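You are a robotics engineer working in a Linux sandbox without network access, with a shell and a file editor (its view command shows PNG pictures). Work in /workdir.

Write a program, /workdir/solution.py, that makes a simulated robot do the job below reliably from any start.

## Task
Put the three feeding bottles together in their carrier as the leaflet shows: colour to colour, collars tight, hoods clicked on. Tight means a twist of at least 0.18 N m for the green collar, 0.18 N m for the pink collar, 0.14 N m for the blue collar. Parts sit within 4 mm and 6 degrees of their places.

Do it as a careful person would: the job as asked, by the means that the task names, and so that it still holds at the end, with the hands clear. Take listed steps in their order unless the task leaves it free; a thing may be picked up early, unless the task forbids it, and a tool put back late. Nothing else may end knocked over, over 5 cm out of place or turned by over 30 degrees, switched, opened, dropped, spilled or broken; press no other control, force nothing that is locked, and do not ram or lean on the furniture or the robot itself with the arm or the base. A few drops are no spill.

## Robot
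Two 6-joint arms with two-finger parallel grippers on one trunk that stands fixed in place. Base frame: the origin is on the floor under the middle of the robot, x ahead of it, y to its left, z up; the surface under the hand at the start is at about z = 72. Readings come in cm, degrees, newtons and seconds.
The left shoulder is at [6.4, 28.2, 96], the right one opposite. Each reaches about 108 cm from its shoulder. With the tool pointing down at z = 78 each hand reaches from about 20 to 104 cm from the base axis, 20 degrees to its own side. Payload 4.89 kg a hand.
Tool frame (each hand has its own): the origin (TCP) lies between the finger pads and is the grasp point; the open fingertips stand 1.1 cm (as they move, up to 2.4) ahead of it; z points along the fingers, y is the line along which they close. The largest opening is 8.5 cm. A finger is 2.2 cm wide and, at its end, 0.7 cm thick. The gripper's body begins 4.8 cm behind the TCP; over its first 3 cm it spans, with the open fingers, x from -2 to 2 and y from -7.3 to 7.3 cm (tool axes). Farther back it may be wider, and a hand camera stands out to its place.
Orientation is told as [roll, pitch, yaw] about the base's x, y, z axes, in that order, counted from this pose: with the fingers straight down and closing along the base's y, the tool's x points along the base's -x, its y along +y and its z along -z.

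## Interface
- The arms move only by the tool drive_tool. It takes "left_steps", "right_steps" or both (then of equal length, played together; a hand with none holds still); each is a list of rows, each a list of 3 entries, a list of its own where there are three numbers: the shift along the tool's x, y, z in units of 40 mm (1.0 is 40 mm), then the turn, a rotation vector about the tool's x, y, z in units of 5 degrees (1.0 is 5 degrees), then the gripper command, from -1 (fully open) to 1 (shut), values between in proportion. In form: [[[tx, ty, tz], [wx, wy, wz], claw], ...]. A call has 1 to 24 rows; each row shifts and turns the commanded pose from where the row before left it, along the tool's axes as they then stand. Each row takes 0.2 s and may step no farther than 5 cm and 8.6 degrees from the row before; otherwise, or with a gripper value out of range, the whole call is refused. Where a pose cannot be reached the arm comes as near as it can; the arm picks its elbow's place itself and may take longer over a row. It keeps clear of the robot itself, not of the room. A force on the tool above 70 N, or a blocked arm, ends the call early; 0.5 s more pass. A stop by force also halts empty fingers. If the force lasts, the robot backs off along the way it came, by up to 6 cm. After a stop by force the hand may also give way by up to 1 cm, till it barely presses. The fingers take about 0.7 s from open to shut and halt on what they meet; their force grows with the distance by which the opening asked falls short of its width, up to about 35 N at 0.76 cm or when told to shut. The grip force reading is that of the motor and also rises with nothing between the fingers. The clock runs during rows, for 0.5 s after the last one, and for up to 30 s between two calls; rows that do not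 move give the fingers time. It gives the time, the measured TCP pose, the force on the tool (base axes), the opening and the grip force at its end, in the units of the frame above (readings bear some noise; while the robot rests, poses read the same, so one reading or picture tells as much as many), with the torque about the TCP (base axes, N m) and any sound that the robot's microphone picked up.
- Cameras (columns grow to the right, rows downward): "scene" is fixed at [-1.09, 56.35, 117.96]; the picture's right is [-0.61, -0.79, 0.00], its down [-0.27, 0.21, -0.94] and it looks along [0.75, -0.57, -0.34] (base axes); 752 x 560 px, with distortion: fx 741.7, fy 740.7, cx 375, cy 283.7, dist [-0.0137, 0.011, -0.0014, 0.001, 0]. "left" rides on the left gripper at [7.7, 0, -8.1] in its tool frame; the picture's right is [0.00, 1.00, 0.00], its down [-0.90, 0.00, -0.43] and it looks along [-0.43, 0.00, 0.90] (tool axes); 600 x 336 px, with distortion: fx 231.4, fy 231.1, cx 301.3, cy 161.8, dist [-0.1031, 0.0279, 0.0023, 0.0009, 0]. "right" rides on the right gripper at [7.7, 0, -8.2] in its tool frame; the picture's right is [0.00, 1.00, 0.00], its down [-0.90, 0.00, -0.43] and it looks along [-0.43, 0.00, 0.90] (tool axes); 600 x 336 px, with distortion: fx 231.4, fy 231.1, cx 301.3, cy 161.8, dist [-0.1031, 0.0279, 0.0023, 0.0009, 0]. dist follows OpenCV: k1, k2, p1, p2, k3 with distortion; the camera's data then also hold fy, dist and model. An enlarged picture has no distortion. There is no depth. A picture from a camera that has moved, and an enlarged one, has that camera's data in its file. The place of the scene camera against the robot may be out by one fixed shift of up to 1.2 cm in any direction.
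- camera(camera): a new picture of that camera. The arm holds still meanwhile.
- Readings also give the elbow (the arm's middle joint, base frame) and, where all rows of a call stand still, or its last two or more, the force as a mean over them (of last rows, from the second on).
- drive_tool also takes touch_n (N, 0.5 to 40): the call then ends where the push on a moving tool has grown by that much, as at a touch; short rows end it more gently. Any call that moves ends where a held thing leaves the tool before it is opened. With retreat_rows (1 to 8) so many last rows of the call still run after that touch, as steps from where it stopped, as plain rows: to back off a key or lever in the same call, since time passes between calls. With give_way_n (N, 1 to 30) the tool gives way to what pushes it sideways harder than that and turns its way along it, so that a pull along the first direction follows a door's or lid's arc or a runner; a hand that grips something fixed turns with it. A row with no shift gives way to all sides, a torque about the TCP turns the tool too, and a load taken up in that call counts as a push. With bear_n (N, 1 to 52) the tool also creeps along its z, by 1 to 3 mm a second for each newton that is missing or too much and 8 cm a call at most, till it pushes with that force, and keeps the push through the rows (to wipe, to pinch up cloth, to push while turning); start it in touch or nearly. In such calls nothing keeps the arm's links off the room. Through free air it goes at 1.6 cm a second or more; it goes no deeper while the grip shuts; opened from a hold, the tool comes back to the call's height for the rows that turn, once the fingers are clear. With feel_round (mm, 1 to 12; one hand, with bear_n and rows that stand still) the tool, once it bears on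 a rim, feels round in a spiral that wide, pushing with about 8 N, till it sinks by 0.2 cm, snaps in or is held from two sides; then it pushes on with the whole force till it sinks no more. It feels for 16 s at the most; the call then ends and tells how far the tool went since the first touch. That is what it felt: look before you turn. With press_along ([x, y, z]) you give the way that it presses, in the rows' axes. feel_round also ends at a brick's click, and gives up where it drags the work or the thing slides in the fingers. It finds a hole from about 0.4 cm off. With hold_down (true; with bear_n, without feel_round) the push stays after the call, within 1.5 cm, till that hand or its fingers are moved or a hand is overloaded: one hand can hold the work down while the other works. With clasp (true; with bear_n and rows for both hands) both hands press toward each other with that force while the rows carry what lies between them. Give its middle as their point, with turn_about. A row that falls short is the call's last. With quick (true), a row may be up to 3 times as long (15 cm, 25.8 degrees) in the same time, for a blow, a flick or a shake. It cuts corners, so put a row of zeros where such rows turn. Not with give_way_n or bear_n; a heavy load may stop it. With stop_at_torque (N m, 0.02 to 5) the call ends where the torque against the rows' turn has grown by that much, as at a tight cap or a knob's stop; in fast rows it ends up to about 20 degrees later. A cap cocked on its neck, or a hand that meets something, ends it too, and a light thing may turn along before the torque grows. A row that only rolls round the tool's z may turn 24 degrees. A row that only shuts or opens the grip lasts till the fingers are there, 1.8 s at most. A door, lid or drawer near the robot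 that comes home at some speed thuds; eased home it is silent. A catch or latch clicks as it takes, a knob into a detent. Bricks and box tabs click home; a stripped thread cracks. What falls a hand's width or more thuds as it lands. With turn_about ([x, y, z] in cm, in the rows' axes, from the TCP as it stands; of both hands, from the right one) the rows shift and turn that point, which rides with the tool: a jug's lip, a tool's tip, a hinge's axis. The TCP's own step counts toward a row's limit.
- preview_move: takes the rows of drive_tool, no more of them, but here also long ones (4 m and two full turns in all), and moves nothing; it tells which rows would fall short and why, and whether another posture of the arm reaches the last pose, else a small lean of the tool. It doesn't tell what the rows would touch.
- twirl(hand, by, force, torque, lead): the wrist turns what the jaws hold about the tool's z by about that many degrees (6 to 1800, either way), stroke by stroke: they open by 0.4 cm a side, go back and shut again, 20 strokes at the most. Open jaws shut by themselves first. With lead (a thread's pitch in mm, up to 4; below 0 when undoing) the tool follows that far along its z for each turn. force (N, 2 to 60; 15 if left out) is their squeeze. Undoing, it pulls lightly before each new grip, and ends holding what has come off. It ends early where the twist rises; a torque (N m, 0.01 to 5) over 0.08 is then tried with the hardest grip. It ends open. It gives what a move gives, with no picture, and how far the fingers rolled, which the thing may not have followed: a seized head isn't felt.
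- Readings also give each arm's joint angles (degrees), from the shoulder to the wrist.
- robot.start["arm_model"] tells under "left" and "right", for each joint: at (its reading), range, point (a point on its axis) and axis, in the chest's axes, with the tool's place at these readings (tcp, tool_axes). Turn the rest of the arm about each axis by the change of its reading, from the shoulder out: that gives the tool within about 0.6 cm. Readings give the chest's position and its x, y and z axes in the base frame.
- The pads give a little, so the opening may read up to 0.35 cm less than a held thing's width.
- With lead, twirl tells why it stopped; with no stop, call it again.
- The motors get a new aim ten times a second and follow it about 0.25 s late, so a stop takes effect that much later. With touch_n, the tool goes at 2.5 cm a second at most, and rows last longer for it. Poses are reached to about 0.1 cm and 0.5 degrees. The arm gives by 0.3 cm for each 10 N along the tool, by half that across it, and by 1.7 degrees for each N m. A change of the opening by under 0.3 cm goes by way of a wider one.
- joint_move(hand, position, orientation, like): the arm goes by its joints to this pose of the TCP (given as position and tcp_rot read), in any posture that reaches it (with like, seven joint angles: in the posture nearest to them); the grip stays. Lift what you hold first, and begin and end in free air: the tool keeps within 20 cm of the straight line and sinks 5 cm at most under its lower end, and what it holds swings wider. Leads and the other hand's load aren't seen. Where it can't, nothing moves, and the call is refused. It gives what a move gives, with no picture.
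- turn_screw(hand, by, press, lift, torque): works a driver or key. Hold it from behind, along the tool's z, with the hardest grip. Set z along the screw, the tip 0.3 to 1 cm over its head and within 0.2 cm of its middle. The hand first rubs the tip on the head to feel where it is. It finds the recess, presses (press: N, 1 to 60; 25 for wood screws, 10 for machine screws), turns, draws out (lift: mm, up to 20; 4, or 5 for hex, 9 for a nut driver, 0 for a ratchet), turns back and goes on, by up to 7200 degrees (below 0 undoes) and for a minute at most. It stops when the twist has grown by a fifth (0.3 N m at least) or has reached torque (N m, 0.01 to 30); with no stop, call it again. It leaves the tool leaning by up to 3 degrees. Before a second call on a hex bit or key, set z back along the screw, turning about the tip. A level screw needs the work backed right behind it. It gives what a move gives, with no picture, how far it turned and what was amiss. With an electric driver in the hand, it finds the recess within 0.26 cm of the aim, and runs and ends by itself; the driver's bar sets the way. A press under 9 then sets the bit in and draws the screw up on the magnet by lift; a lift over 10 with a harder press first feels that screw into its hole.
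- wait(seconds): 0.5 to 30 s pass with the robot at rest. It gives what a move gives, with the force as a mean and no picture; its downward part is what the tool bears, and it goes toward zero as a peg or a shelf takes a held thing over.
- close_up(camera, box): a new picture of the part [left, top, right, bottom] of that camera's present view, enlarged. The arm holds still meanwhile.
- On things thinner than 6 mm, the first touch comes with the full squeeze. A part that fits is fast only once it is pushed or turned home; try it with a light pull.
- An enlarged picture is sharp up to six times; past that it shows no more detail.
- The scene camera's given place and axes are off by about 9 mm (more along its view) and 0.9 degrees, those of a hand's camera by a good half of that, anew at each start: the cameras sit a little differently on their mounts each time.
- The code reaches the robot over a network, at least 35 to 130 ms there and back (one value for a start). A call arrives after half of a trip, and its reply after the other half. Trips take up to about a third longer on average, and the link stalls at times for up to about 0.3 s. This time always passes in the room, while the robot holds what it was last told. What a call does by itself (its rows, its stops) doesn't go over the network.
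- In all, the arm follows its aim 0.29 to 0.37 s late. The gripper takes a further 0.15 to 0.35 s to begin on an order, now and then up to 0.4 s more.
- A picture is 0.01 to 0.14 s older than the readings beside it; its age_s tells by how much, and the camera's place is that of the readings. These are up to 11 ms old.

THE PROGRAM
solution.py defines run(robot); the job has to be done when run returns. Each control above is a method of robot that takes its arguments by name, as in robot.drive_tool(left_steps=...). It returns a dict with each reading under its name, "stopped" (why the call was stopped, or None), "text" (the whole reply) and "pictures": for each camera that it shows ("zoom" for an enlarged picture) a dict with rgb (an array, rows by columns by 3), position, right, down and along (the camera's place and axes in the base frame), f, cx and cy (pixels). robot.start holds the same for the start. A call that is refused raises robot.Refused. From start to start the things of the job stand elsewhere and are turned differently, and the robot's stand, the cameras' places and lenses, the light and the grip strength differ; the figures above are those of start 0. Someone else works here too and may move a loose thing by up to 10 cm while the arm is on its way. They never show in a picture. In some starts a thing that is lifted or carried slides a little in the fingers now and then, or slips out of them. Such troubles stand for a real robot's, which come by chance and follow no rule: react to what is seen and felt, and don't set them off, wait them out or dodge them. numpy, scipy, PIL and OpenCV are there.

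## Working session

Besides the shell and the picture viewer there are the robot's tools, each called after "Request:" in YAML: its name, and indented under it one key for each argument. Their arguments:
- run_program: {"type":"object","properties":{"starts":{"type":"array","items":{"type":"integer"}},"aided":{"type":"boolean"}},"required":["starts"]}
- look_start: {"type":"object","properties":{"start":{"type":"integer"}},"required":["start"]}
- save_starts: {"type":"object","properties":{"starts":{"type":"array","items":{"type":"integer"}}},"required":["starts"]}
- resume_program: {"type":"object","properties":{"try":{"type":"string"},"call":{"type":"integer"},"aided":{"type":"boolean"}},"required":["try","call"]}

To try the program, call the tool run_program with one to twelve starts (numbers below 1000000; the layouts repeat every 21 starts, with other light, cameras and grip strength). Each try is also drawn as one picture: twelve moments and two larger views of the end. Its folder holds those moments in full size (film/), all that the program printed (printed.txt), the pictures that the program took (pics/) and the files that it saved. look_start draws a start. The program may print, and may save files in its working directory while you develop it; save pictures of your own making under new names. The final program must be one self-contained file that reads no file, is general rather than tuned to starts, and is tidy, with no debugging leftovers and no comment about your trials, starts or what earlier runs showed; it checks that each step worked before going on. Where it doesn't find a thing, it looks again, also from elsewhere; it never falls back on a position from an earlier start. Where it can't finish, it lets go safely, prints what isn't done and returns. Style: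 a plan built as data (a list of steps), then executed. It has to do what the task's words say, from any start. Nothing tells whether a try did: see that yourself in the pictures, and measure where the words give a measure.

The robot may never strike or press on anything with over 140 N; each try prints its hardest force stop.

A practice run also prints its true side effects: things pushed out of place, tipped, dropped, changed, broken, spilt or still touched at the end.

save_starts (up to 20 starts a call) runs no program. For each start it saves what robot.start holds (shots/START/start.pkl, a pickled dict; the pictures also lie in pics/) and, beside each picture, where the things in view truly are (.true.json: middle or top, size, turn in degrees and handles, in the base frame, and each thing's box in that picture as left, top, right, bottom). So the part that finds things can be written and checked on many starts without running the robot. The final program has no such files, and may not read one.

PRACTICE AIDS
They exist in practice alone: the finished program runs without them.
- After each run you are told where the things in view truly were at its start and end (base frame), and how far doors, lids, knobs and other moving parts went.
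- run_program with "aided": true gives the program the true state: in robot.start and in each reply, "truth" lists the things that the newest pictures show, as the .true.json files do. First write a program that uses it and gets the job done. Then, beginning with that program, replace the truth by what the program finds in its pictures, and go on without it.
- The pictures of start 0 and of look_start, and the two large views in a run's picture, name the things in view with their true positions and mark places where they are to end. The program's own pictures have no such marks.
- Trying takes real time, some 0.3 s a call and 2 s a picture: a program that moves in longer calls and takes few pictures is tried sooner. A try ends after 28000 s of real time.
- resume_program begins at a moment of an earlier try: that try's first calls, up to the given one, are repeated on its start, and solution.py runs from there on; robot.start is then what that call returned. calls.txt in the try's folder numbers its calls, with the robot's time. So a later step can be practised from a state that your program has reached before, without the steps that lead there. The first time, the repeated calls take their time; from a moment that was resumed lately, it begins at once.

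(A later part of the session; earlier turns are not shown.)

```bash
cd /workdir && ls && ls src dev && wc -l src/*.py && cat dev/mk.sh && cat dev/ed.py && cat /tmp/a.txt 2>/dev/null | tail -40
```

```text
dev
pics
runs
shots
solution.py
src
start0
dev:
c1.py
c10.py
c11.py
c12.py
c13.py
c14.py
c15.py
c16.py
c17.py
c2.py
c3.py
c4.py
c5.py
c6.py
c7.py
c8.py
c9.py
d1.py
d2.py
dbg.py
drop.py
e1.py
e10.py
e2.py
e3.py
e4.py
e5.py
e6.py
e7.py
e8.py
e9.py
ed.py
far.py
final_ctx6.py
final_ctx7.py
flip.py
fv.py
gen.py
h1.py
h2.py
h3.py
h4.py
h5.py
lay.py
lay.txt
lg.sh
lib0.py
ls.sh
m_a0.png
m_a1.png
m_b0.png
m_b1.png
m_c0.png
m_c1.png
m_c2.png
mk.sh
mkworld.py
mkworld2.py
mock.py
mont.py
mount0.pkl
mounts.pkl
mt.py
o.png
o_1.png
o_5.png
o_6.png
o_7.png
o_8.png
o_9.png
p1.py
rect.py
rect2.py
res.py
rp.py
sim.py
src_ctx6a
src_ctx6b
src_ctx6c
src_ctx7a
src_ctx7b
st.py
stress.sh
t1.py
t2.py
t3.py
t4.py
t5.py
vis.py
worlds

src:
a_head.py
b_shapes.py
c_view.py
d_body.py
e_rig.py
f_find.py
g_detect.py
h_plan.py
i_job.py
j_run.py
  111 src/a_head.py
  244 src/b_shapes.py
  202 src/c_view.py
  133 src/d_body.py
  214 src/e_rig.py
  107 src/f_find.py
  143 src/g_detect.py
  276 src/h_plan.py
  503 src/i_job.py
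   55 src/j_run.py
 1988 total
#!/bin/bash
# mk.sh [extra files]: solution.py = src/*.py + extras
cd /workdir; cat src/*.py "$@" > solution.py; python -c "import ast;ast.parse(open('solution.py').read())" && wc -l solution.py
def sub(f,a,b):
    f='/workdir/src/'+[x for x in __import__('os').listdir('/workdir/src') if x.startswith(f)][0]
    s=open(f).read(); assert s.count(a)==1,(f,s.count(a),a); open(f,'w').write(s.replace(a,b))
carrier [59.5  2.  73.6] leaf [20.5  2.2 11.7] [('amber teat', array([ 5.9, -6.5,  0.7]), array([-0.63,  0.74, -0.21]))]
teat 108 x -8  3 1 0 1 0
teat 108 x -6  1 0 0 0 0
teat 108 x 6  2 1 1 1 1
teat 108 x 8  3 3 3 3 3
```

```bash
cd /workdir && cp -r src dev/src_ctx8; ps aux | grep python | head
```

```text
agent    13750  0.0  0.0   7696  3276 ?        S    06:50   0:00 timeout 500 python dev/h5.py teat 108
agent    13804  0.0  0.0   4320  2640 ?        S    06:53   0:00 grep python
```

```bash
cd /workdir && kill 13753; cat src/a_head.py src/d_body.py src/e_rig.py
```

```text
"""Puts three feeding bottles together in their carrier: bottles, vent tubes, teats, collars, hoods.

Lengths are in cm, in the robot's base frame. Every part is a solid of revolution; it is found by
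fitting its outline to the pictures of the hand cameras, which are first calibrated on the carrier.
"""
from collections import Counter
from copy import copy
from dataclasses import dataclass, field, replace
from functools import cache
from itertools import permutations, product

import cv2
import numpy as np
from scipy import ndimage
from scipy.spatial.distance import cdist
from scipy.spatial.transform import Rotation

UP = np.array([0.0, 0.0, 1.0])
HANDS = ("left", "right")
COLOURS = ("green", "pink", "blue")


def unit(v):
    v = np.asarray(v, float)
    return v / np.maximum(np.linalg.norm(v, axis=-1, keepdims=True), 1e-9)


def turn(axis, degrees):
    return Rotation.from_rotvec(unit(axis) * np.radians(degrees)).as_matrix()


def angle_between(a, b):
    return np.degrees(np.arccos(np.clip(unit(a) @ unit(b), -1, 1)))


def turn_onto(a, b):
    """The shortest turn that takes direction a to direction b."""
    axis = np.cross(a, b)
    return turn(axis if np.linalg.norm(axis) > 1e-9 else across(a)[0], angle_between(a, b))


def across(axis):
    """Two unit vectors square to the axis and to each other."""
    first = unit(np.cross(axis, np.eye(3)[np.argmin(np.abs(axis))]))
    return first, np.cross(axis, first)


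def heading(degrees):
    return np.array([np.cos(np.radians(degrees)), np.sin(np.radians(degrees)), 0.0])


def bearing(v):
    return np.degrees(np.arctan2(v[1], v[0]))


def apart(a, b):
    return np.linalg.norm(a - b)


class Trouble(Exception):
    """Something did not go as planned. weight is how many of a step's tries that uses up."""
    weight = 1


class Changed(Trouble):
    """The things are not where they were last seen."""


class Lost(Changed):
    """A part is nowhere to be seen."""
    weight = 4


class Blocked(Trouble):
    """There is no room to work at the point."""

    def __init__(self, message, point):
        super().__init__(message)
        self.point = point


@dataclass(eq=False)
class Pose:
    """A frame: its origin and, as columns, its axes."""
    at: np.ndarray
    axes: np.ndarray

    def place(self, local):
        return self.at + np.asarray(local) @ self.axes.T

    def local(self, points):
        return (points - self.at) @ self.axes

    def shifted(self, shift):
        return Pose(self.at + shift, self.axes)

    def backed(self, distance):
        return self.shifted(-distance * self.axes[:, 2])

    def turned(self, rotation, about):
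        return Pose(about + rotation @ (self.at - about), rotation @ self.axes)

    def carried(self, part):
        """Where a part is that is given in this frame."""
        return part.moved(self.axes, self.at)

    def relative(self, part):
        """The part as given in this frame."""
        return part.moved(self.axes.T, -self.at @ self.axes)


# ---------------------------------------------------------------- the robot's body

OPEN = 8.5
SIDE = {"left": 1, "right": -1}
CAMERA = Pose(np.array([7.69, 0.0, -8.12]), turn([0, 1, 0], -25.5) @ turn(UP, 90))


def fingertip(gap):
    """How far the fingertips stand ahead of the TCP."""
    return np.sqrt(5.715 ** 2 - (3.73 - (OPEN - gap) / 2) ** 2) - 3.23


def balls(corner, edges, radius, spacing):
    """Balls (x, y, z, radius) that fill the box spanned by the edges from the corner."""
    points = np.array([corner], float)
    for edge in np.array(edges, float):
        shares = np.linspace(0, 1, int(np.ceil(np.linalg.norm(edge) / spacing)) + 1)
        points = (points[:, None] + shares[:, None] * edge).reshape(-1, 3)
    return np.c_[points, np.full(len(points), radius)]


@cache
def gripper(gap):
    """The gripper's pieces in the tool frame, each as balls. The first four are the fingers, the last
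    four the pieces behind the camera."""
    half, tip = gap / 2, fingertip(gap)
    joint, elbow = np.array([0, half + 0.8, tip - 4.3]), np.array([0, half + 2.6, tip - 5.0])
    knuckle = np.array([0, *(np.interp(gap, [1.2, 5.2, 8.5], path) for path in ([5.8, 6.2, 6.6], [-6.6, -7.7, -8.7]))])
    root, motor = np.array([0, 1.3, -7.7]), np.array([0, 3.1, -8.4])

    def link(a, b, width):
        return balls(a - [width, 0, 0], [b - a, (2 * width, 0, 0)], 0.65, 0.9)

    finger = [balls((-0.85, half + 0.36, tip - 0.3), [(1.7, 0, 0), (0, 0, -3.2)], 0.36, 0.6),
              balls((-0.7, half + 0.9, tip - 1.05), [(1.4, 0, 0), (0, 0, -2.7)], 0.5, 0.7),
              link(joint, root, 1.3), link(joint, elbow, 0.8), link(elbow, knuckle, 0.8), link(knuckle, motor, 0.8)]
    return [piece * [1, side, 1, 1] for piece in finger for side in (1, -1)] + [
        balls((-1.0, -1.8, -5.7), [(2.0, 0, 0), (0, 3.6, 0)], 0.95, 1.0),
        balls((0, -2.4, -8.0), [(0, 4.8, 0)], 2.1, 1.6),
        balls((-4.5, -0.6, -9.1), [(0, 1.2, 0), (0, 0, -2.2)], 1.0, 1.2),
        balls((7.4, -1.5, -9.0), [(1.7, 0, 0), (0, 3.0, 0), (0, 0, -1.7)], 1.0, 1.7),
        balls((3.8, 0, -12.0), [(3.2, 0, 1.4)], 1.6, 1.6),
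        balls((0, 0, -12.2), [(0, 0, -12.0)], 4.2, 3.0)]


@dataclass
class Posture:
    """How an arm stands at a tool pose. spare is how many degrees are left until a joint is at its end or
    the arm meets itself; lower and upper are the arm below and above the elbow, as balls."""
    roll: float
    spare: float
    lower: np.ndarray
    upper: np.ndarray


def arm_plane(hand, at, pointing):
    """The shoulder, the wrist, the normal of the arm's plane, and the axis of the second wrist joint."""
    shoulder, wrist = np.array([6.0, 42.0 * SIDE[hand], 96.0]), at - 24.2 * pointing
    out = np.hypot(*(wrist - shoulder)[:2])
    normal = heading(bearing(wrist - shoulder) + SIDE[hand] * np.degrees(np.arcsin(13.4 / max(out, 13.4))) + 90)
    return shoulder, wrist, normal, unit(np.cross(pointing, normal))


def posture(hand, pose):
    shoulder, wrist, normal, axis = arm_plane(hand, pose.at, pose.axes[:, 2])
    forward, bend = np.cross(normal, UP), wrist - 10.0 * axis
    out, rise = (bend - shoulder) @ forward, (bend - shoulder)[2]
    cosine = (out ** 2 + rise ** 2 - 42.5 ** 2 - 39.2 ** 2) / (2 * 42.5 * 39.2)
    fold = np.arccos(np.clip(cosine, -1, 1))
    lift = np.arctan2(out, rise) - np.arctan2(39.2 * np.sin(fold), 42.5 + 39.2 * np.cos(fold))
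    pitch = np.degrees(lift + fold + np.arctan2(axis[2], axis @ forward))
    roll = np.degrees(np.arctan2(axis @ pose.axes[:, 1], -axis @ pose.axes[:, 0]))
    swing = angle_between(pose.axes[:, 2], SIDE[hand] * normal)
    spare = min(175 - abs(roll), np.degrees(fold) - 15, 158 - np.degrees(fold), 273 - pitch, 388 - pitch - np.degrees(fold),
                pitch + 66, 95 + np.degrees(lift), swing - 35, 170 - swing, np.hypot(*(wrist - shoulder)[:2]) - 18)
    elbow = shoulder + 42.5 * (np.sin(lift) * forward + np.cos(lift) * UP)
    offset = SIDE[hand] * 13.4 * normal
    lower = [balls(wrist + 2 * axis, [-14.5 * axis], 4.8, 3.7), balls(bend, [offset], 4.8, 3.7),
             balls(bend + offset, [elbow - bend - offset], 7.5, 6.0)]
    upper = [balls(shoulder - offset, [elbow - shoulder], 6.5, 6.0),
             *(balls(joint, [-1.5 * offset], 6.5, 6.0) for joint in (shoulder, elbow))]
    return Posture(roll, spare, np.concatenate(lower), np.concatenate(upper))


def glide(hand, start, goal, step=4.5, degrees=7.5):
    """Poses from just after start up to goal, along a straight line and within the wrist's roll."""
    rolls = [posture(hand, pose).roll for pose in (start, goal)]
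    count = int(np.ceil(max(apart(start.at, goal.at) / step, 1e-3)))
    while True:
        poses = [start]
        for share in np.arange(1, count + 1) / count:
            at = start.at + share * (goal.at - start.at)
            pointing = unit(start.axes[:, 2] + share * (goal.axes[:, 2] - start.axes[:, 2]))
            x = turn(pointing, rolls[0] + share * (rolls[1] - rolls[0])) @ -arm_plane(hand, at, pointing)[3]
            poses.append(Pose(at, np.array([x, np.cross(pointing, x), pointing]).T))
        turns = Rotation.from_matrix([a.axes.T @ b.axes for a, b in zip(poses, poses[1:])]).magnitude()
        if np.degrees(turns.max()) <= degrees or count > 200:
            return poses[1:]
        count = int(np.ceil(count * np.degrees(turns.max()) / degrees))


def skin(load):
    """What the fingers hold, as a list of no or one piece."""
    return [np.pad(load.surface(1.0), ((0, 0), (0, 1)))] if load else []


def placed(pose, spheres):
    return np.c_[pose.place(spheres[:, :3]), spheres[:, 3]]


def hull(hand, pose, gap, load=None):
    """The gripper, the arm up to the elbow and what the fingers hold, as balls in the base frame."""
    return np.r_[placed(pose, np.concatenate(gripper(round(gap, 1)) + skin(load))), posture(hand, pose).lower]


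def body(hand, pose, gap, load=None):
    """The hull with the upper arm."""
    return np.r_[hull(hand, pose, gap, load), posture(hand, pose).upper]


def distance_between(first, second):
    """The least distance between two sets of balls."""
    return (cdist(first[:, :3], second[:, :3]) - first[:, 3:] - second[:, 3]).min()


def camera_pose(eye, target, yaw):
    """The tool pose whose camera looks from eye at target, with the fingers on the side of the heading yaw."""
    along = unit(target - eye)
    right = unit(heading(yaw + 90) - along * (heading(yaw + 90) @ along))
    axes = np.array([right, np.cross(along, right), along]).T @ CAMERA.axes.T
    return Pose(eye - axes @ CAMERA.at, axes)


# ---------------------------------------------------------------- moving

TOOL_DOWN = np.diag([-1.0, 1.0, -1.0])
PARKED = {hand: Pose(np.array([42.0, 55.0 * SIDE[hand], 106.0]), TOOL_DOWN) for hand in HANDS}
ROOMY = 2.5
GROUND = ("table", "board")


class World:
    """What is known of the things on the table."""

    def __init__(self):
        self.table = 72.0
        self.carrier = self.board = None
        self.fixed, self.loose, self.mounted, self.ruled_out = [], [], {}, []

    def things(self):
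        always = [block("trunk", (-23, -25, 0), (13, 25, 115)), block("table", (0, -120, 60), (150, 120, self.table))]
        carrier = self.carrier.things() if self.carrier else []
        return [*always, *self.fixed, *carrier, *self.loose, *self.mounted.values()]

    def stack(self, colour):
        """The cup of that colour and what is in it."""
        return [self.carrier.cups[colour]] + [part for (_, place), part in self.mounted.items() if place == colour]

    def distances(self, spheres):
        """The distance of the spheres from each thing that is near them."""
        points, radii, things = spheres[:, :3], spheres[:, 3], self.things()
        near = cdist([thing.middle for thing in things], points) - radii < [[thing.size + ROOMY] for thing in things]
        return {thing: (thing.distance(points[close]) - radii[close]).min()
                for thing, close in zip(things, near) if close.any()}

    def room(self, spheres):
        return min(ROOMY + 0.5, *self.distances(spheres).values())

    def ground(self, points):
        """The height of the board or the table under the points."""
        over = np.all(np.abs(self.board.pose.local(points)[..., :2]) < self.board.extent[:2] / 2, axis=-1)
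        return np.where(over, self.board.pose.at[2], self.table)

    def lowest(self, part):
        """The point of the part that is nearest to the ground under it."""
        points = part.surface(0.4)
        return points[np.argmin(points[:, 2] - self.ground(points))]

    def rise(self, part):
        """How high the part is over the ground."""
        point = self.lowest(part)
        return point[2] - self.ground(point)

    def perched(self, part):
        """Whether the part is on something other than the table and the board."""
        return self.rise(part) > 0.35

    def loose_top(self):
        """The height under which a loose thing may stand anywhere."""
        return max([part.surface()[:, 2].max() for part in self.loose], default=self.table)


class Arm:
    """One arm: its readings, the pose and opening last asked of it, and what it holds (in the tool frame)."""

    def __init__(self, name, start):
        self.name, self.mount, self.lens, self.load = name, Mount(), start["pictures"][name], None
        self.read(start)
        self.aim, self.asked, self.grip, self.way_out = self.pose, OPEN, None, 0.0

    def read(self, reply):
        turned = Rotation.from_euler("xyz", reply[f"{self.name}_tcp_rot"], degrees=True).as_matrix()
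        self.pose = Pose(np.array(reply[f"{self.name}_position"], float), turned @ TOOL_DOWN)
        self.gap, self.moment = reply[f"{self.name}_finger_gap"], np.array(reply[f"{self.name}_moment"])

    def holds(self):
        """Whether something keeps the fingers from the opening asked."""
        return self.gap > self.asked + 0.17

    def hull(self, pose):
        return hull(self.name, pose, max(self.gap, self.asked), self.load)

    def body(self):
        return body(self.name, self.pose, max(self.gap, self.asked), self.load)


class Rig:
    """The robot's arms and cameras."""

    def __init__(self, robot, world):
        self.robot, self.world = robot, world
        self.arms = [Arm(hand, robot.start) for hand in HANDS]
        self.heard = ""

    def other(self, arm):
        return self.arms[1 - self.arms.index(arm)]

    def drive(self, arm, aims, preview=False, **options):
        """Plays the aims, one to a row; each is a pose or an opening. Tells whether the move was stopped."""
        for first in range(0, len(aims), 24):
            rows = []
            for aim in aims[first:first + 24]:
                pose, arm.asked = (aim, arm.asked) if isinstance(aim, Pose) else (arm.aim, float(np.clip(aim, 0, OPEN)))
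                twist = Rotation.from_matrix(arm.aim.axes.T @ pose.axes).as_rotvec(degrees=True)
                rows.append([(arm.aim.local(pose.at) / 4).tolist(), (twist / 5).round(9).tolist(), 1 - 2 * arm.asked / OPEN])
                arm.aim = pose
            steps = {f"{arm.name}_steps": rows}
            if preview and "fall short" in self.robot.preview_move(**steps)["text"]:
                raise Trouble(f"the {arm.name} hand's way is out of reach")
            reply = self.robot.drive_tool(**steps, **options)
            self.heard += " ".join(line for line in reply["text"].splitlines() if line.startswith("heard"))
            for each in self.arms:
                each.read(reply)
            if reply["stopped"]:
                arm.aim = arm.pose
            for each in self.arms:
                if each.load and not each.holds():
                    name, each.load, each.way_out = each.load.name, None, max(each.way_out, 1.0)
                    raise Changed(f"the {name} has left the fingers")
            if reply["stopped"]:
                return True
        return False

    def feel_in(self, arm, force):
        """Presses the load down, feeling round for the way in."""
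        self.drive(arm, [arm.aim] * 3, bear_n=force, feel_round=3, press_along=(-UP @ arm.aim.axes).tolist())
        arm.aim = arm.pose

    def shift(self, arm, goal, step=2.0, rest=1, **options):
        """Goes straight to the goal and rests there for some rows. Tells whether the move was stopped."""
        return self.drive(arm, glide(arm.name, arm.aim, goal, step) + [goal] * rest, **options)

    def settle(self, arm, goal, tolerance=0.06):
        """Takes out what is left between the tool, which is in free air, and the goal."""
        for _ in range(3):
            if apart(arm.pose.at, goal.at) < tolerance and np.abs(arm.pose.axes - goal.axes).max() < tolerance / 6:
                return
            arm.aim = arm.pose
            if self.shift(arm, goal):
                raise Trouble(f"the {arm.name} hand was stopped")

    def room(self, arm, poses):
        """The least distance of the arm, at these poses, from the things and from the other arm."""
        if min(posture(arm.name, pose).spare for pose in poses) < 0:
            return -np.inf
        hulls, other = [arm.hull(pose) for pose in poses], self.other(arm).body()
        return min(self.world.room(np.concatenate(hulls)), *(distance_between(each, other) for each in hulls))

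    def route(self, arm, goal):
        """The lowest free way to the goal (up, across and down), or None."""
        ends = (arm.aim, goal)
        wanted = [min(self.room(arm, [end]) - 0.3, ROOMY - 1) for end in ends]
        floor = self.world.loose_top() + 1 if apart(goal.at[:2], arm.aim.at[:2]) > 5 else self.world.table
        ways = []
        for height in np.arange(min(end.at[2] for end in ends), 122, 3.0):
            above = [end.shifted(UP * max(height - end.at[2], 0)) for end in ends]
            legs = [glide(arm.name, a, b) for a, b in zip((ends[0], *above), (*above, goal))]
            crossing = above[:1] + legs[1]
            lowest = min((spheres[:, 2] - spheres[:, 3]).min() for spheres in map(arm.hull, crossing))
            rooms = np.array([self.room(arm, poses) for poses in (legs[0], crossing, legs[2])])
            path = [pose for leg, rise in zip(legs, (above[0].at[2] - ends[0].at[2], 1, above[1].at[2] - goal.at[2]))
                    if rise > 0 for pose in leg + leg[-1:]]
            if lowest >= floor and np.all(rooms >= [wanted[0], ROOMY, wanted[1]]):
                return path
            if rooms.min() >= max(min(0.2, *wanted), -1.0):
                ways.append((rooms.min() + rooms[1] + min(lowest - floor, 0) / 4, path))
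        return max(ways, key=lambda way: way[0], default=(0, None))[1]

    def travel(self, arm, goal, gap=None, alone=True):
        """Goes to the goal through free air, if need be by way of its parking place. If alone, the other
        arm is parked first."""
        if alone:
            self.park(self.other(arm))
        if gap is not None:
            arm.asked = gap
        route = self.route(arm, goal)
        if route is None and goal is not PARKED[arm.name]:
            self.travel(arm, PARKED[arm.name], alone=False)
            route = self.route(arm, goal)
        if route is None:
            raise Trouble(f"the {arm.name} hand has no free way")
        if self.drive(arm, route + [goal], preview=True):
            raise Changed(f"the {arm.name} hand was stopped on its way")
        self.settle(arm, goal, 0.5)
        if apart(arm.pose.at, goal.at) > 1:
            raise Trouble(f"the {arm.name} hand fell short")

    def park(self, arm):
        """Takes the arm out of the way; the other one goes first if it hems this one in."""
        if apart(arm.aim.at, PARKED[arm.name].at) > 1:
            for each in [arm] if self.route(arm, PARKED[arm.name]) else [self.other(arm), arm]:
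                self.travel(each, PARKED[each.name], alone=False)

    def view_from(self, arm, eye, target, yaw):
        """Takes the camera to eye or, failing that, to the nearest free place toward the robot or higher up."""
        for back, rise in sorted(product(range(0, 25, 4), range(0, 17, 4)), key=sum):
            goal = camera_pose(eye + [-back, 0, rise], target, yaw)
            if self.world.room(arm.hull(goal)) >= ROOMY and posture(arm.name, goal).spare > 10:
                return self.travel(arm, goal)
        raise Trouble(f"the {arm.name} camera has no place to look from")

    def look(self, arm, target=None, radius=None, at_load=False):
        """A picture from the arm's camera; with a target, enlarged to show that radius about it."""
        if target is None:
            picture = self.robot.camera(camera=arm.name)["pictures"][arm.name]
        else:
            whole = View(arm.lens, arm.mount, arm.pose)
            half = whole.size / 2 * np.clip(2 * radius / whole.pixel_size(target) / whole.size[1], 1 / 6, 1)
            middle = np.clip(whole.project(target), half, whole.size - half)
            box = np.r_[middle - half, middle + half].astype(int).tolist()
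            picture = self.robot.close_up(camera=arm.name, box=box)["pictures"]["zoom"]
        pieces = [placed(each.pose, piece) for each in self.arms if apart(each.pose.at, arm.pose.at) < 45
                  for piece in gripper(round(each.gap, 1))[:-4 if each is arm else None]
                  + skin(None if at_load else each.load)]
        return View(picture, arm.mount, arm.pose, pieces)
```

```bash
cd /workdir && cat src/h_plan.py src/j_run.py
```

```text
# ---------------------------------------------------------------- planning how to hold things

AMPLE, HOVER, LIFT = 1.5, 6.0, 4.0


@dataclass(frozen=True)
class Grip:
    """A way to hold a part: its width there, the band of its height that the pads take, and how much
    narrower an opening is asked. The part's axis lies no farther than bite within the pads' edges.
    Held so, it may have to be let go as much as drop over its seat."""
    width: float
    low: float
    high: float
    squeeze: float = 1.3
    bite: float = 1.1
    cost: float = 0.0
    drop: float = 0.0

    @property
    def wide(self):
        return self.width + 1.4

    @property
    def tight(self):
        return max(self.width - self.squeeze, 0.0)

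    def pose(self, part, side, lean):
        """The tool pose that closes along side and leans by that many degrees from the part's axis."""
        side = unit(side - part.axis * (part.axis @ side))
        pointing = turn(side, lean) @ -part.axis
        axes = np.array([np.cross(side, pointing), side, pointing]).T
        far_edge, sign = (self.low, 1) if abs(lean) <= 90 else (self.high, -1)
        back = sign * part.axis @ axes
        inward = np.array([np.copysign(1, back[0]), 0, -1])
        inset = inward * np.minimum(self.bite, (self.high - self.low) / 4 / (np.abs(back) + 1e-6))
        far_corner = np.array([-1.1 * inward[0], 0, fingertip(self.width)])
        return Pose(part.at(far_edge + sign * inset @ back) - axes @ (far_corner + inset), axes)

    def shallower(self):
        return replace(self, bite=self.bite / 2, cost=self.cost + 2)

    def agrees(self, gap):
        return -min(0.55, self.squeeze - 0.17) < gap - self.width < 0.3


# The vent tubes are brittle, so they are squeezed gently. The grips near a foot serve only to move a part elsewhere.
GRIPS = {"bottle": [Grip(5.2, 5.5, 8.5), Grip(5.2, 4.0, 8.5, cost=0.1),
                    Grip(5.2, 2.2, 5.2, cost=0.4), Grip(5.2, 0.5, 3.5, cost=0.8)],
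         "tube": [Grip(1.7, 7.95, 8.7, squeeze=0.42), Grip(3.6, 6.9, 8.4, squeeze=0.55, cost=0.3, drop=0.8),
                  Grip(0.68, 4.2, 6.4, squeeze=0.42, bite=0.6, cost=0.6),
                  Grip(0.68, 2.8, 5.0, squeeze=0.42, bite=0.6, cost=0.9)],
         "teat": [Grip(2.5, 0.45, 1.3), Grip(1.15, 2.6, 4.0, cost=0.6)],
         "collar": [Grip(5.04, 0.25, 1.2)],
         "hood": [Grip(5.06, 0.5, 2.4)]}
GRIPS = {kind: grips + [grip.shallower() for grip in grips] for kind, grips in GRIPS.items()}


@dataclass
class Grasp:
    """A grip on a part where it is now."""
    arm: Arm
    part: Part
    grip: Grip
    side: np.ndarray
    lean: float

    @property
    def pose(self):
        return self.grip.pose(self.part, self.side, self.lean)

    @property
    def depth(self):
        """How far the tool has to back for the fingertips to clear the part."""
        return depth(self.pose.relative(self.part))

    def cost(self, world):
        pose, lifted = self.pose, self.pose.shifted(LIFT * UP)
        return crowding(world, self.arm, [(pose, self.grip.width), (lifted, self.grip.width, pose.relative(self.part))] + [
            (pose.backed(back), self.grip.wide) for back in np.linspace(0, self.depth + HOVER, 5)], self.part)

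    def likeness(self, other):
        """From 0, for another arm or grip, up to 2, for the same pose as well."""
        same = self.arm is other.arm and self.grip is other.grip
        return same * (1 + max(np.sum(self.pose.axes * other.pose.axes) - 2, 0) * (apart(self.pose.at, other.pose.at) < 3))


def depth(load):
    return fingertip(2 * load.solid.radius) - load.surface()[:, 2].min() + 1.0


@cache
def parked_beside(hand):
    """The other arm where it is parked, as balls."""
    other = HANDS[1 - HANDS.index(hand)]
    return body(other, PARKED[other], OPEN)


def crowding(world, arm, stands, work):
    """A cost for how near the arm comes to things and to its joints' ends in these (pose, gap[, load])
    stands; infinite where it would touch. It may touch the part that it works on, and come close to
    what is above or below that."""
    spare = min(posture(arm.name, stand[0]).spare for stand in stands)
    if spare < 4:
        return np.inf
    spheres = np.concatenate([hull(arm.name, *stand) for stand in stands])
    across_middle = spheres[spheres[:, 1] * SIDE[arm.name] < 0]
    if len(across_middle) and distance_between(across_middle, parked_beside(arm.name)) < ROOMY:
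        return np.inf
    cost = max(1 - spare / 25, 0) ** 2
    for thing, distance in world.distances(spheres).items():
        if thing is not work:
            margin = 0.35 if thing.kind in GROUND or apart(thing.middle[:2], work.middle[:2]) < 1 else AMPLE
            cost += 2 * max(1 - distance / margin, 0) ** 3 if distance > 0.08 else np.inf
    return cost


def cheapest(options, further_cost):
    """The least total cost among the (cost, option) pairs, and its option or None."""
    least, best = np.inf, None
    for cost, option in sorted(options, key=lambda each: each[0]):
        if cost >= least:
            break
        cost += further_cost(option)
        if cost < least:
            least, best = cost, option
    return least, best


@cache
def nominal_load(kind, grip, lean):
    """The part in the tool frame, or None if the gripper would press on it with more than the pads."""
    part = Part(kind, "grey", np.zeros(3))
    load = grip.pose(part, heading(0), lean).relative(part)
    pieces = gripper(round(grip.width, 1))
    pads, rest = ((load.distance(spheres[:, :3]) - spheres[:, 3]).min()
                  for spheres in map(np.concatenate, (pieces[:4], pieces[4:])))
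    return load if pads > -0.15 and rest > 0.15 else None


def seating(tool, load, seat):
    """The pose next to tool that puts the load on the seat."""
    axes = turn_onto(tool.axes @ load.axis, seat.axis) @ tool.axes
    return Pose(seat.foot - axes @ load.foot, axes)


def plan_seating(world, arm, grip, load, seat):
    """The cost and the tool pose of the best way to put the load on the seat."""
    def cost(pose):
        pose = pose.shifted(grip.drop * UP)
        return crowding(world, arm, [(pose.shifted(rise * UP), grip.width) for rise in (0, 4, 9, 14)]
                        + [(pose.backed(back), grip.wide) for back in (0, 3, 6, 10)], seat)

    first = seating(Pose(seat.foot, TOOL_DOWN), load, seat)
    poses = [first.turned(turn(UP, degrees), seat.middle) for degrees in range(0, 360, 15) if first.axes[2, 2] < 0.02]
    return cheapest([(abs(posture(arm.name, pose).roll) / 900, pose) for pose in poses], cost)


def plan_grasp(world, arms, parts, seats, failed=()):
    """The best grasp on one of the parts with which it can be put on one of the seats, or None. It
    prefers the first seats, and keeps away from the grasps that have failed."""
    kind = seats[0].kind

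    @cache
    def seating_cost(arm, grip, lean):
        load = nominal_load(kind, grip, lean)
        return cheapest(list(enumerate(seats)), lambda seat: plan_seating(world, arm, grip, load, seat)[0])[0]

    def cost(grasp):
        taking = grasp.cost(world) + 0.2 * sum(map(grasp.likeness, failed))
        return taking + seating_cost(grasp.arm, grasp.grip, grasp.lean) if taking < np.inf else taking

    options = []
    for part in parts:
        level = unit(np.cross(part.axis, UP) if part.tilt > 5 else heading(90))
        sides = [turn(part.axis, spin) @ level for spin in np.arange(0, 360, 15 if part.tilt < 45 else 7.5)]
        for side, lean in product(sides, range(-170, 181, 10)):
            steepness = angle_between(turn(side, lean) @ part.axis, UP)
            for grip, arm in product(GRIPS[kind], arms):
                if steepness < 65 and nominal_load(kind, grip, lean):
                    awkward = abs(lean) / 40 + (steepness / 45) ** 2 + apart(part.middle, PARKED[arm.name].at) / 100
                    options.append((grip.cost + awkward, Grasp(arm, part, grip, side, lean)))
    return cheapest(options, cost)[1]


# The ways to put a part down, the best first: its tilt, and how far over the board it is let go.
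# A collar does not lie, but tips upright from its edge.
PUT_DOWN = {"bottle": [(0, 0), (90, 0), (-90, 0)], "tube": [(79, 0), (-79, 0), (0, 0)], "teat": [(0, 0), (108, 0), (-108, 0)],
            "collar": [(0, 0), (58, 0), (-58, 0), (60, 2), (-60, 2)], "hood": [(0, 0), (94, 0), (-94, 0)]}


def free_spots(world, part):
    """Poses in which to put the part down at the roomiest places on the board, the best first and upside down last."""
    places = world.board.pose.place(level_grid((-9, -30), (10, 31), 0, 2).reshape(-1, 3))
    room = np.min([thing.distance(places + 2 * UP) for thing in world.things() if thing.kind not in GROUND], axis=0)
    best = places[np.argmax(room)]
    second = places[np.argmax(room * (np.linalg.norm(places - best, axis=1) > 12))]
    for (tilt, rise), place in product(PUT_DOWN[part.kind] + [(180, 0)], (best, second)):
        spot = Part(part.kind, part.colour, np.zeros(3), turn(heading(90), tilt) @ UP)
        yield spot.moved(shift=place - [*spot.middle[:2], spot.surface(0.2)[:, 2].min() - rise])


def plan_lookout(rig, arm, above, base):
    """A pose beside above from which the arm's camera sees base past the load."""
    def hidden(pose):
        pieces = [placed(pose, piece) for piece in gripper(round(arm.gap, 1))[:4] + skin(arm.load)]
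        view = View(arm.lens, arm.mount, pose, pieces)
        free = rig.room(arm, [pose, pose.shifted(10 * UP)]) > 1.0
        return 1 - view.shows(base.outline(view.eye)[0]).mean() if free else np.inf

    shifts = [distance * heading(degrees) + rise * UP
              for distance, degrees, rise in product((3, 6, 9), range(0, 360, 45), (0, 4))]
    return cheapest([(np.linalg.norm(shift) / 40, above.shifted(shift)) for shift in shifts], hidden)[1] or above


def plan_watch(rig, arm, poses, target):
    """A pose from which the other arm's camera sees the target from the side, along the line on which
    this arm's fingers close, while this arm goes through the poses."""
    watcher, side = rig.other(arm), poses[0].axes[:, 1]
    worker = np.concatenate([body(arm.name, pose, arm.grip.wide) for pose in poses])
    points = target + np.arange(-3, 4)[:, None] * UP
    beside = [part for part in rig.world.things() if isinstance(part, Part) and apart(part.middle[:2], target[:2]) > 3]

    def cost(pose):
        if (posture(watcher.name, pose).spare < 8 or rig.world.room(watcher.hull(pose)) < ROOMY
                or distance_between(body(watcher.name, pose, OPEN), worker) < ROOMY or not rig.route(watcher, pose)):
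            return np.inf
        return np.any([part.hides(points, pose.place(CAMERA.at)) for part in beside], axis=0).mean()

    options = []
    for yaw, rise, distance in product(range(0, 360, 15), (15, 25, 40), (26, 33)):
        eye = target + distance * (np.sin(np.radians(rise)) * UP - np.cos(np.radians(rise)) * heading(yaw))
        askew = 1 - abs(heading(yaw) @ side)
        far = distance / 60 + apart(eye, watcher.aim.at) / 150
        options.append((2 * askew + rise / 100 + far, camera_pose(eye, target, yaw)))
    return cheapest(options, cost)[1]


HOLD, TWIST = Grip(5.2, 4.6, 8.5), Grip(5.04, 0.0, 1.2)


def plan_tightening(rig, bottle, collar, failed=()):
    """A grasp that holds the bottle from the side, the grasp on the collar that begins the longest
    stroke beside it, and that stroke's angle; or None."""
    world, yaws = rig.world, np.arange(0, 360, 10)

    @cache
    def twisting(arm):
        """The arm's hull at each yaw at which it is free of the things."""
        poses = [TWIST.pose(collar, heading(yaw), 0) for yaw in yaws]
        stands = [[(pose, TWIST.width), (pose, TWIST.wide), (pose.backed(4), TWIST.wide)] for pose in poses]
        return [hull(arm.name, *stand[1]) if crowding(world, arm, stand, collar) < 2 else None for stand in stands]

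    def stroke(hold):
        """The first yaw, and the angle, of the longest clockwise stroke."""
        holder = body(hold.arm.name, hold.pose, HOLD.width)
        free = [each is not None and distance_between(each, holder) > 0.5 for each in twisting(rig.other(hold.arm))]
        lengths = [np.argmin([free[i - k] for k in range(8)] + [False]) - 1 for i in range(len(yaws))]
        rolls = [abs(posture(rig.other(hold.arm).name, TWIST.pose(collar, heading(yaw), 0)).roll) for yaw in yaws]
        first = np.argmax(np.array(lengths) - np.array(rolls) / 400)
        return yaws[first], 10 * lengths[first]

    def cost(hold):
        stands = [(hold.pose.backed(back), HOLD.wide - 0.3) for back in np.linspace(0, hold.depth + 2, 4)]
        crowded = crowding(world, hold.arm, stands, bottle)
        angle = stroke(hold)[1] if crowded < np.inf else 0
        return crowded + (70 - angle) / 20 + 0.2 * sum(map(hold.likeness, failed)) if angle >= 20 else np.inf

    options = [(abs(abs(lean) - 65) / 50, Grasp(arm, bottle, HOLD, heading(yaw), lean))
               for arm, yaw, lean in product(rig.arms, range(0, 360, 15), (-50, -58, -66, -74, -82, 66, 74, 82, 90))]
    hold = cheapest(options, cost)[1]
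    if hold is None:
        return None
    yaw, angle = stroke(hold)
    return hold, Grasp(rig.other(hold.arm), collar, TWIST, heading(yaw), 0), angle


# ---------------------------------------------------------------- the plan

@dataclass(frozen=True)
class Step:
    """The stages follow the leaflet's order; within a stage the order is free. part is a kind of part and
    the colour of its place."""
    stage: int
    action: callable
    part: tuple = ()

    def __str__(self):
        return self.action.__name__.replace("_", " ") + (" the {} at the {} mark".format(*self.part) if self.part else "")


STAGES = [(Job.put, "bottle"),
          (Job.put, "tube"),
          (Job.put, "teat"),
          (Job.put, "collar"),
          (Job.tighten, "collar"),
          (Job.put, "hood")]
PLAN = [Step(0, Job.clear_space),
        *(Step(stage, action, (kind, place)) for stage, (action, kind) in enumerate(STAGES, 1) for place in COLOURS)]
TRIES = 12


def execute(job, plan, troubles):
    """Works through the plan until it is done or a step keeps failing."""
    failures = Counter()
    while not all(map(job.has, plan)) and max(failures.values(), default=0) < TRIES:
        step = "get ready"
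        try:
            job.get_ready()
            step = min((step for step in plan if not job.has(step)),
                       key=lambda step: (step.stage, not (step.part and job.holder(*step.part)), failures[step] // 2))
            step.action(job, *step.part)
        except troubles as trouble:
            print(f"Trying to {step}: {trouble}.")
            failures[step] += getattr(trouble, "weight", 1)
            job.note(trouble)


def run(robot):
    job, troubles = Job(robot), (Trouble, robot.Refused)
    execute(job, PLAN, troubles)
    for _ in range(3):
        try:
            job.clear_off()
            break
        except troubles as trouble:
            print(f"Trying to get the hands clear: {trouble}.")
            job.note(trouble)
    left = [str(step) for step in PLAN if not job.has(step)]
    print("Not done: " + "; ".join(left) if left else "All three bottles are put together.")
    if "crack" in job.rig.heard:
        print("Something was heard to crack.")
```

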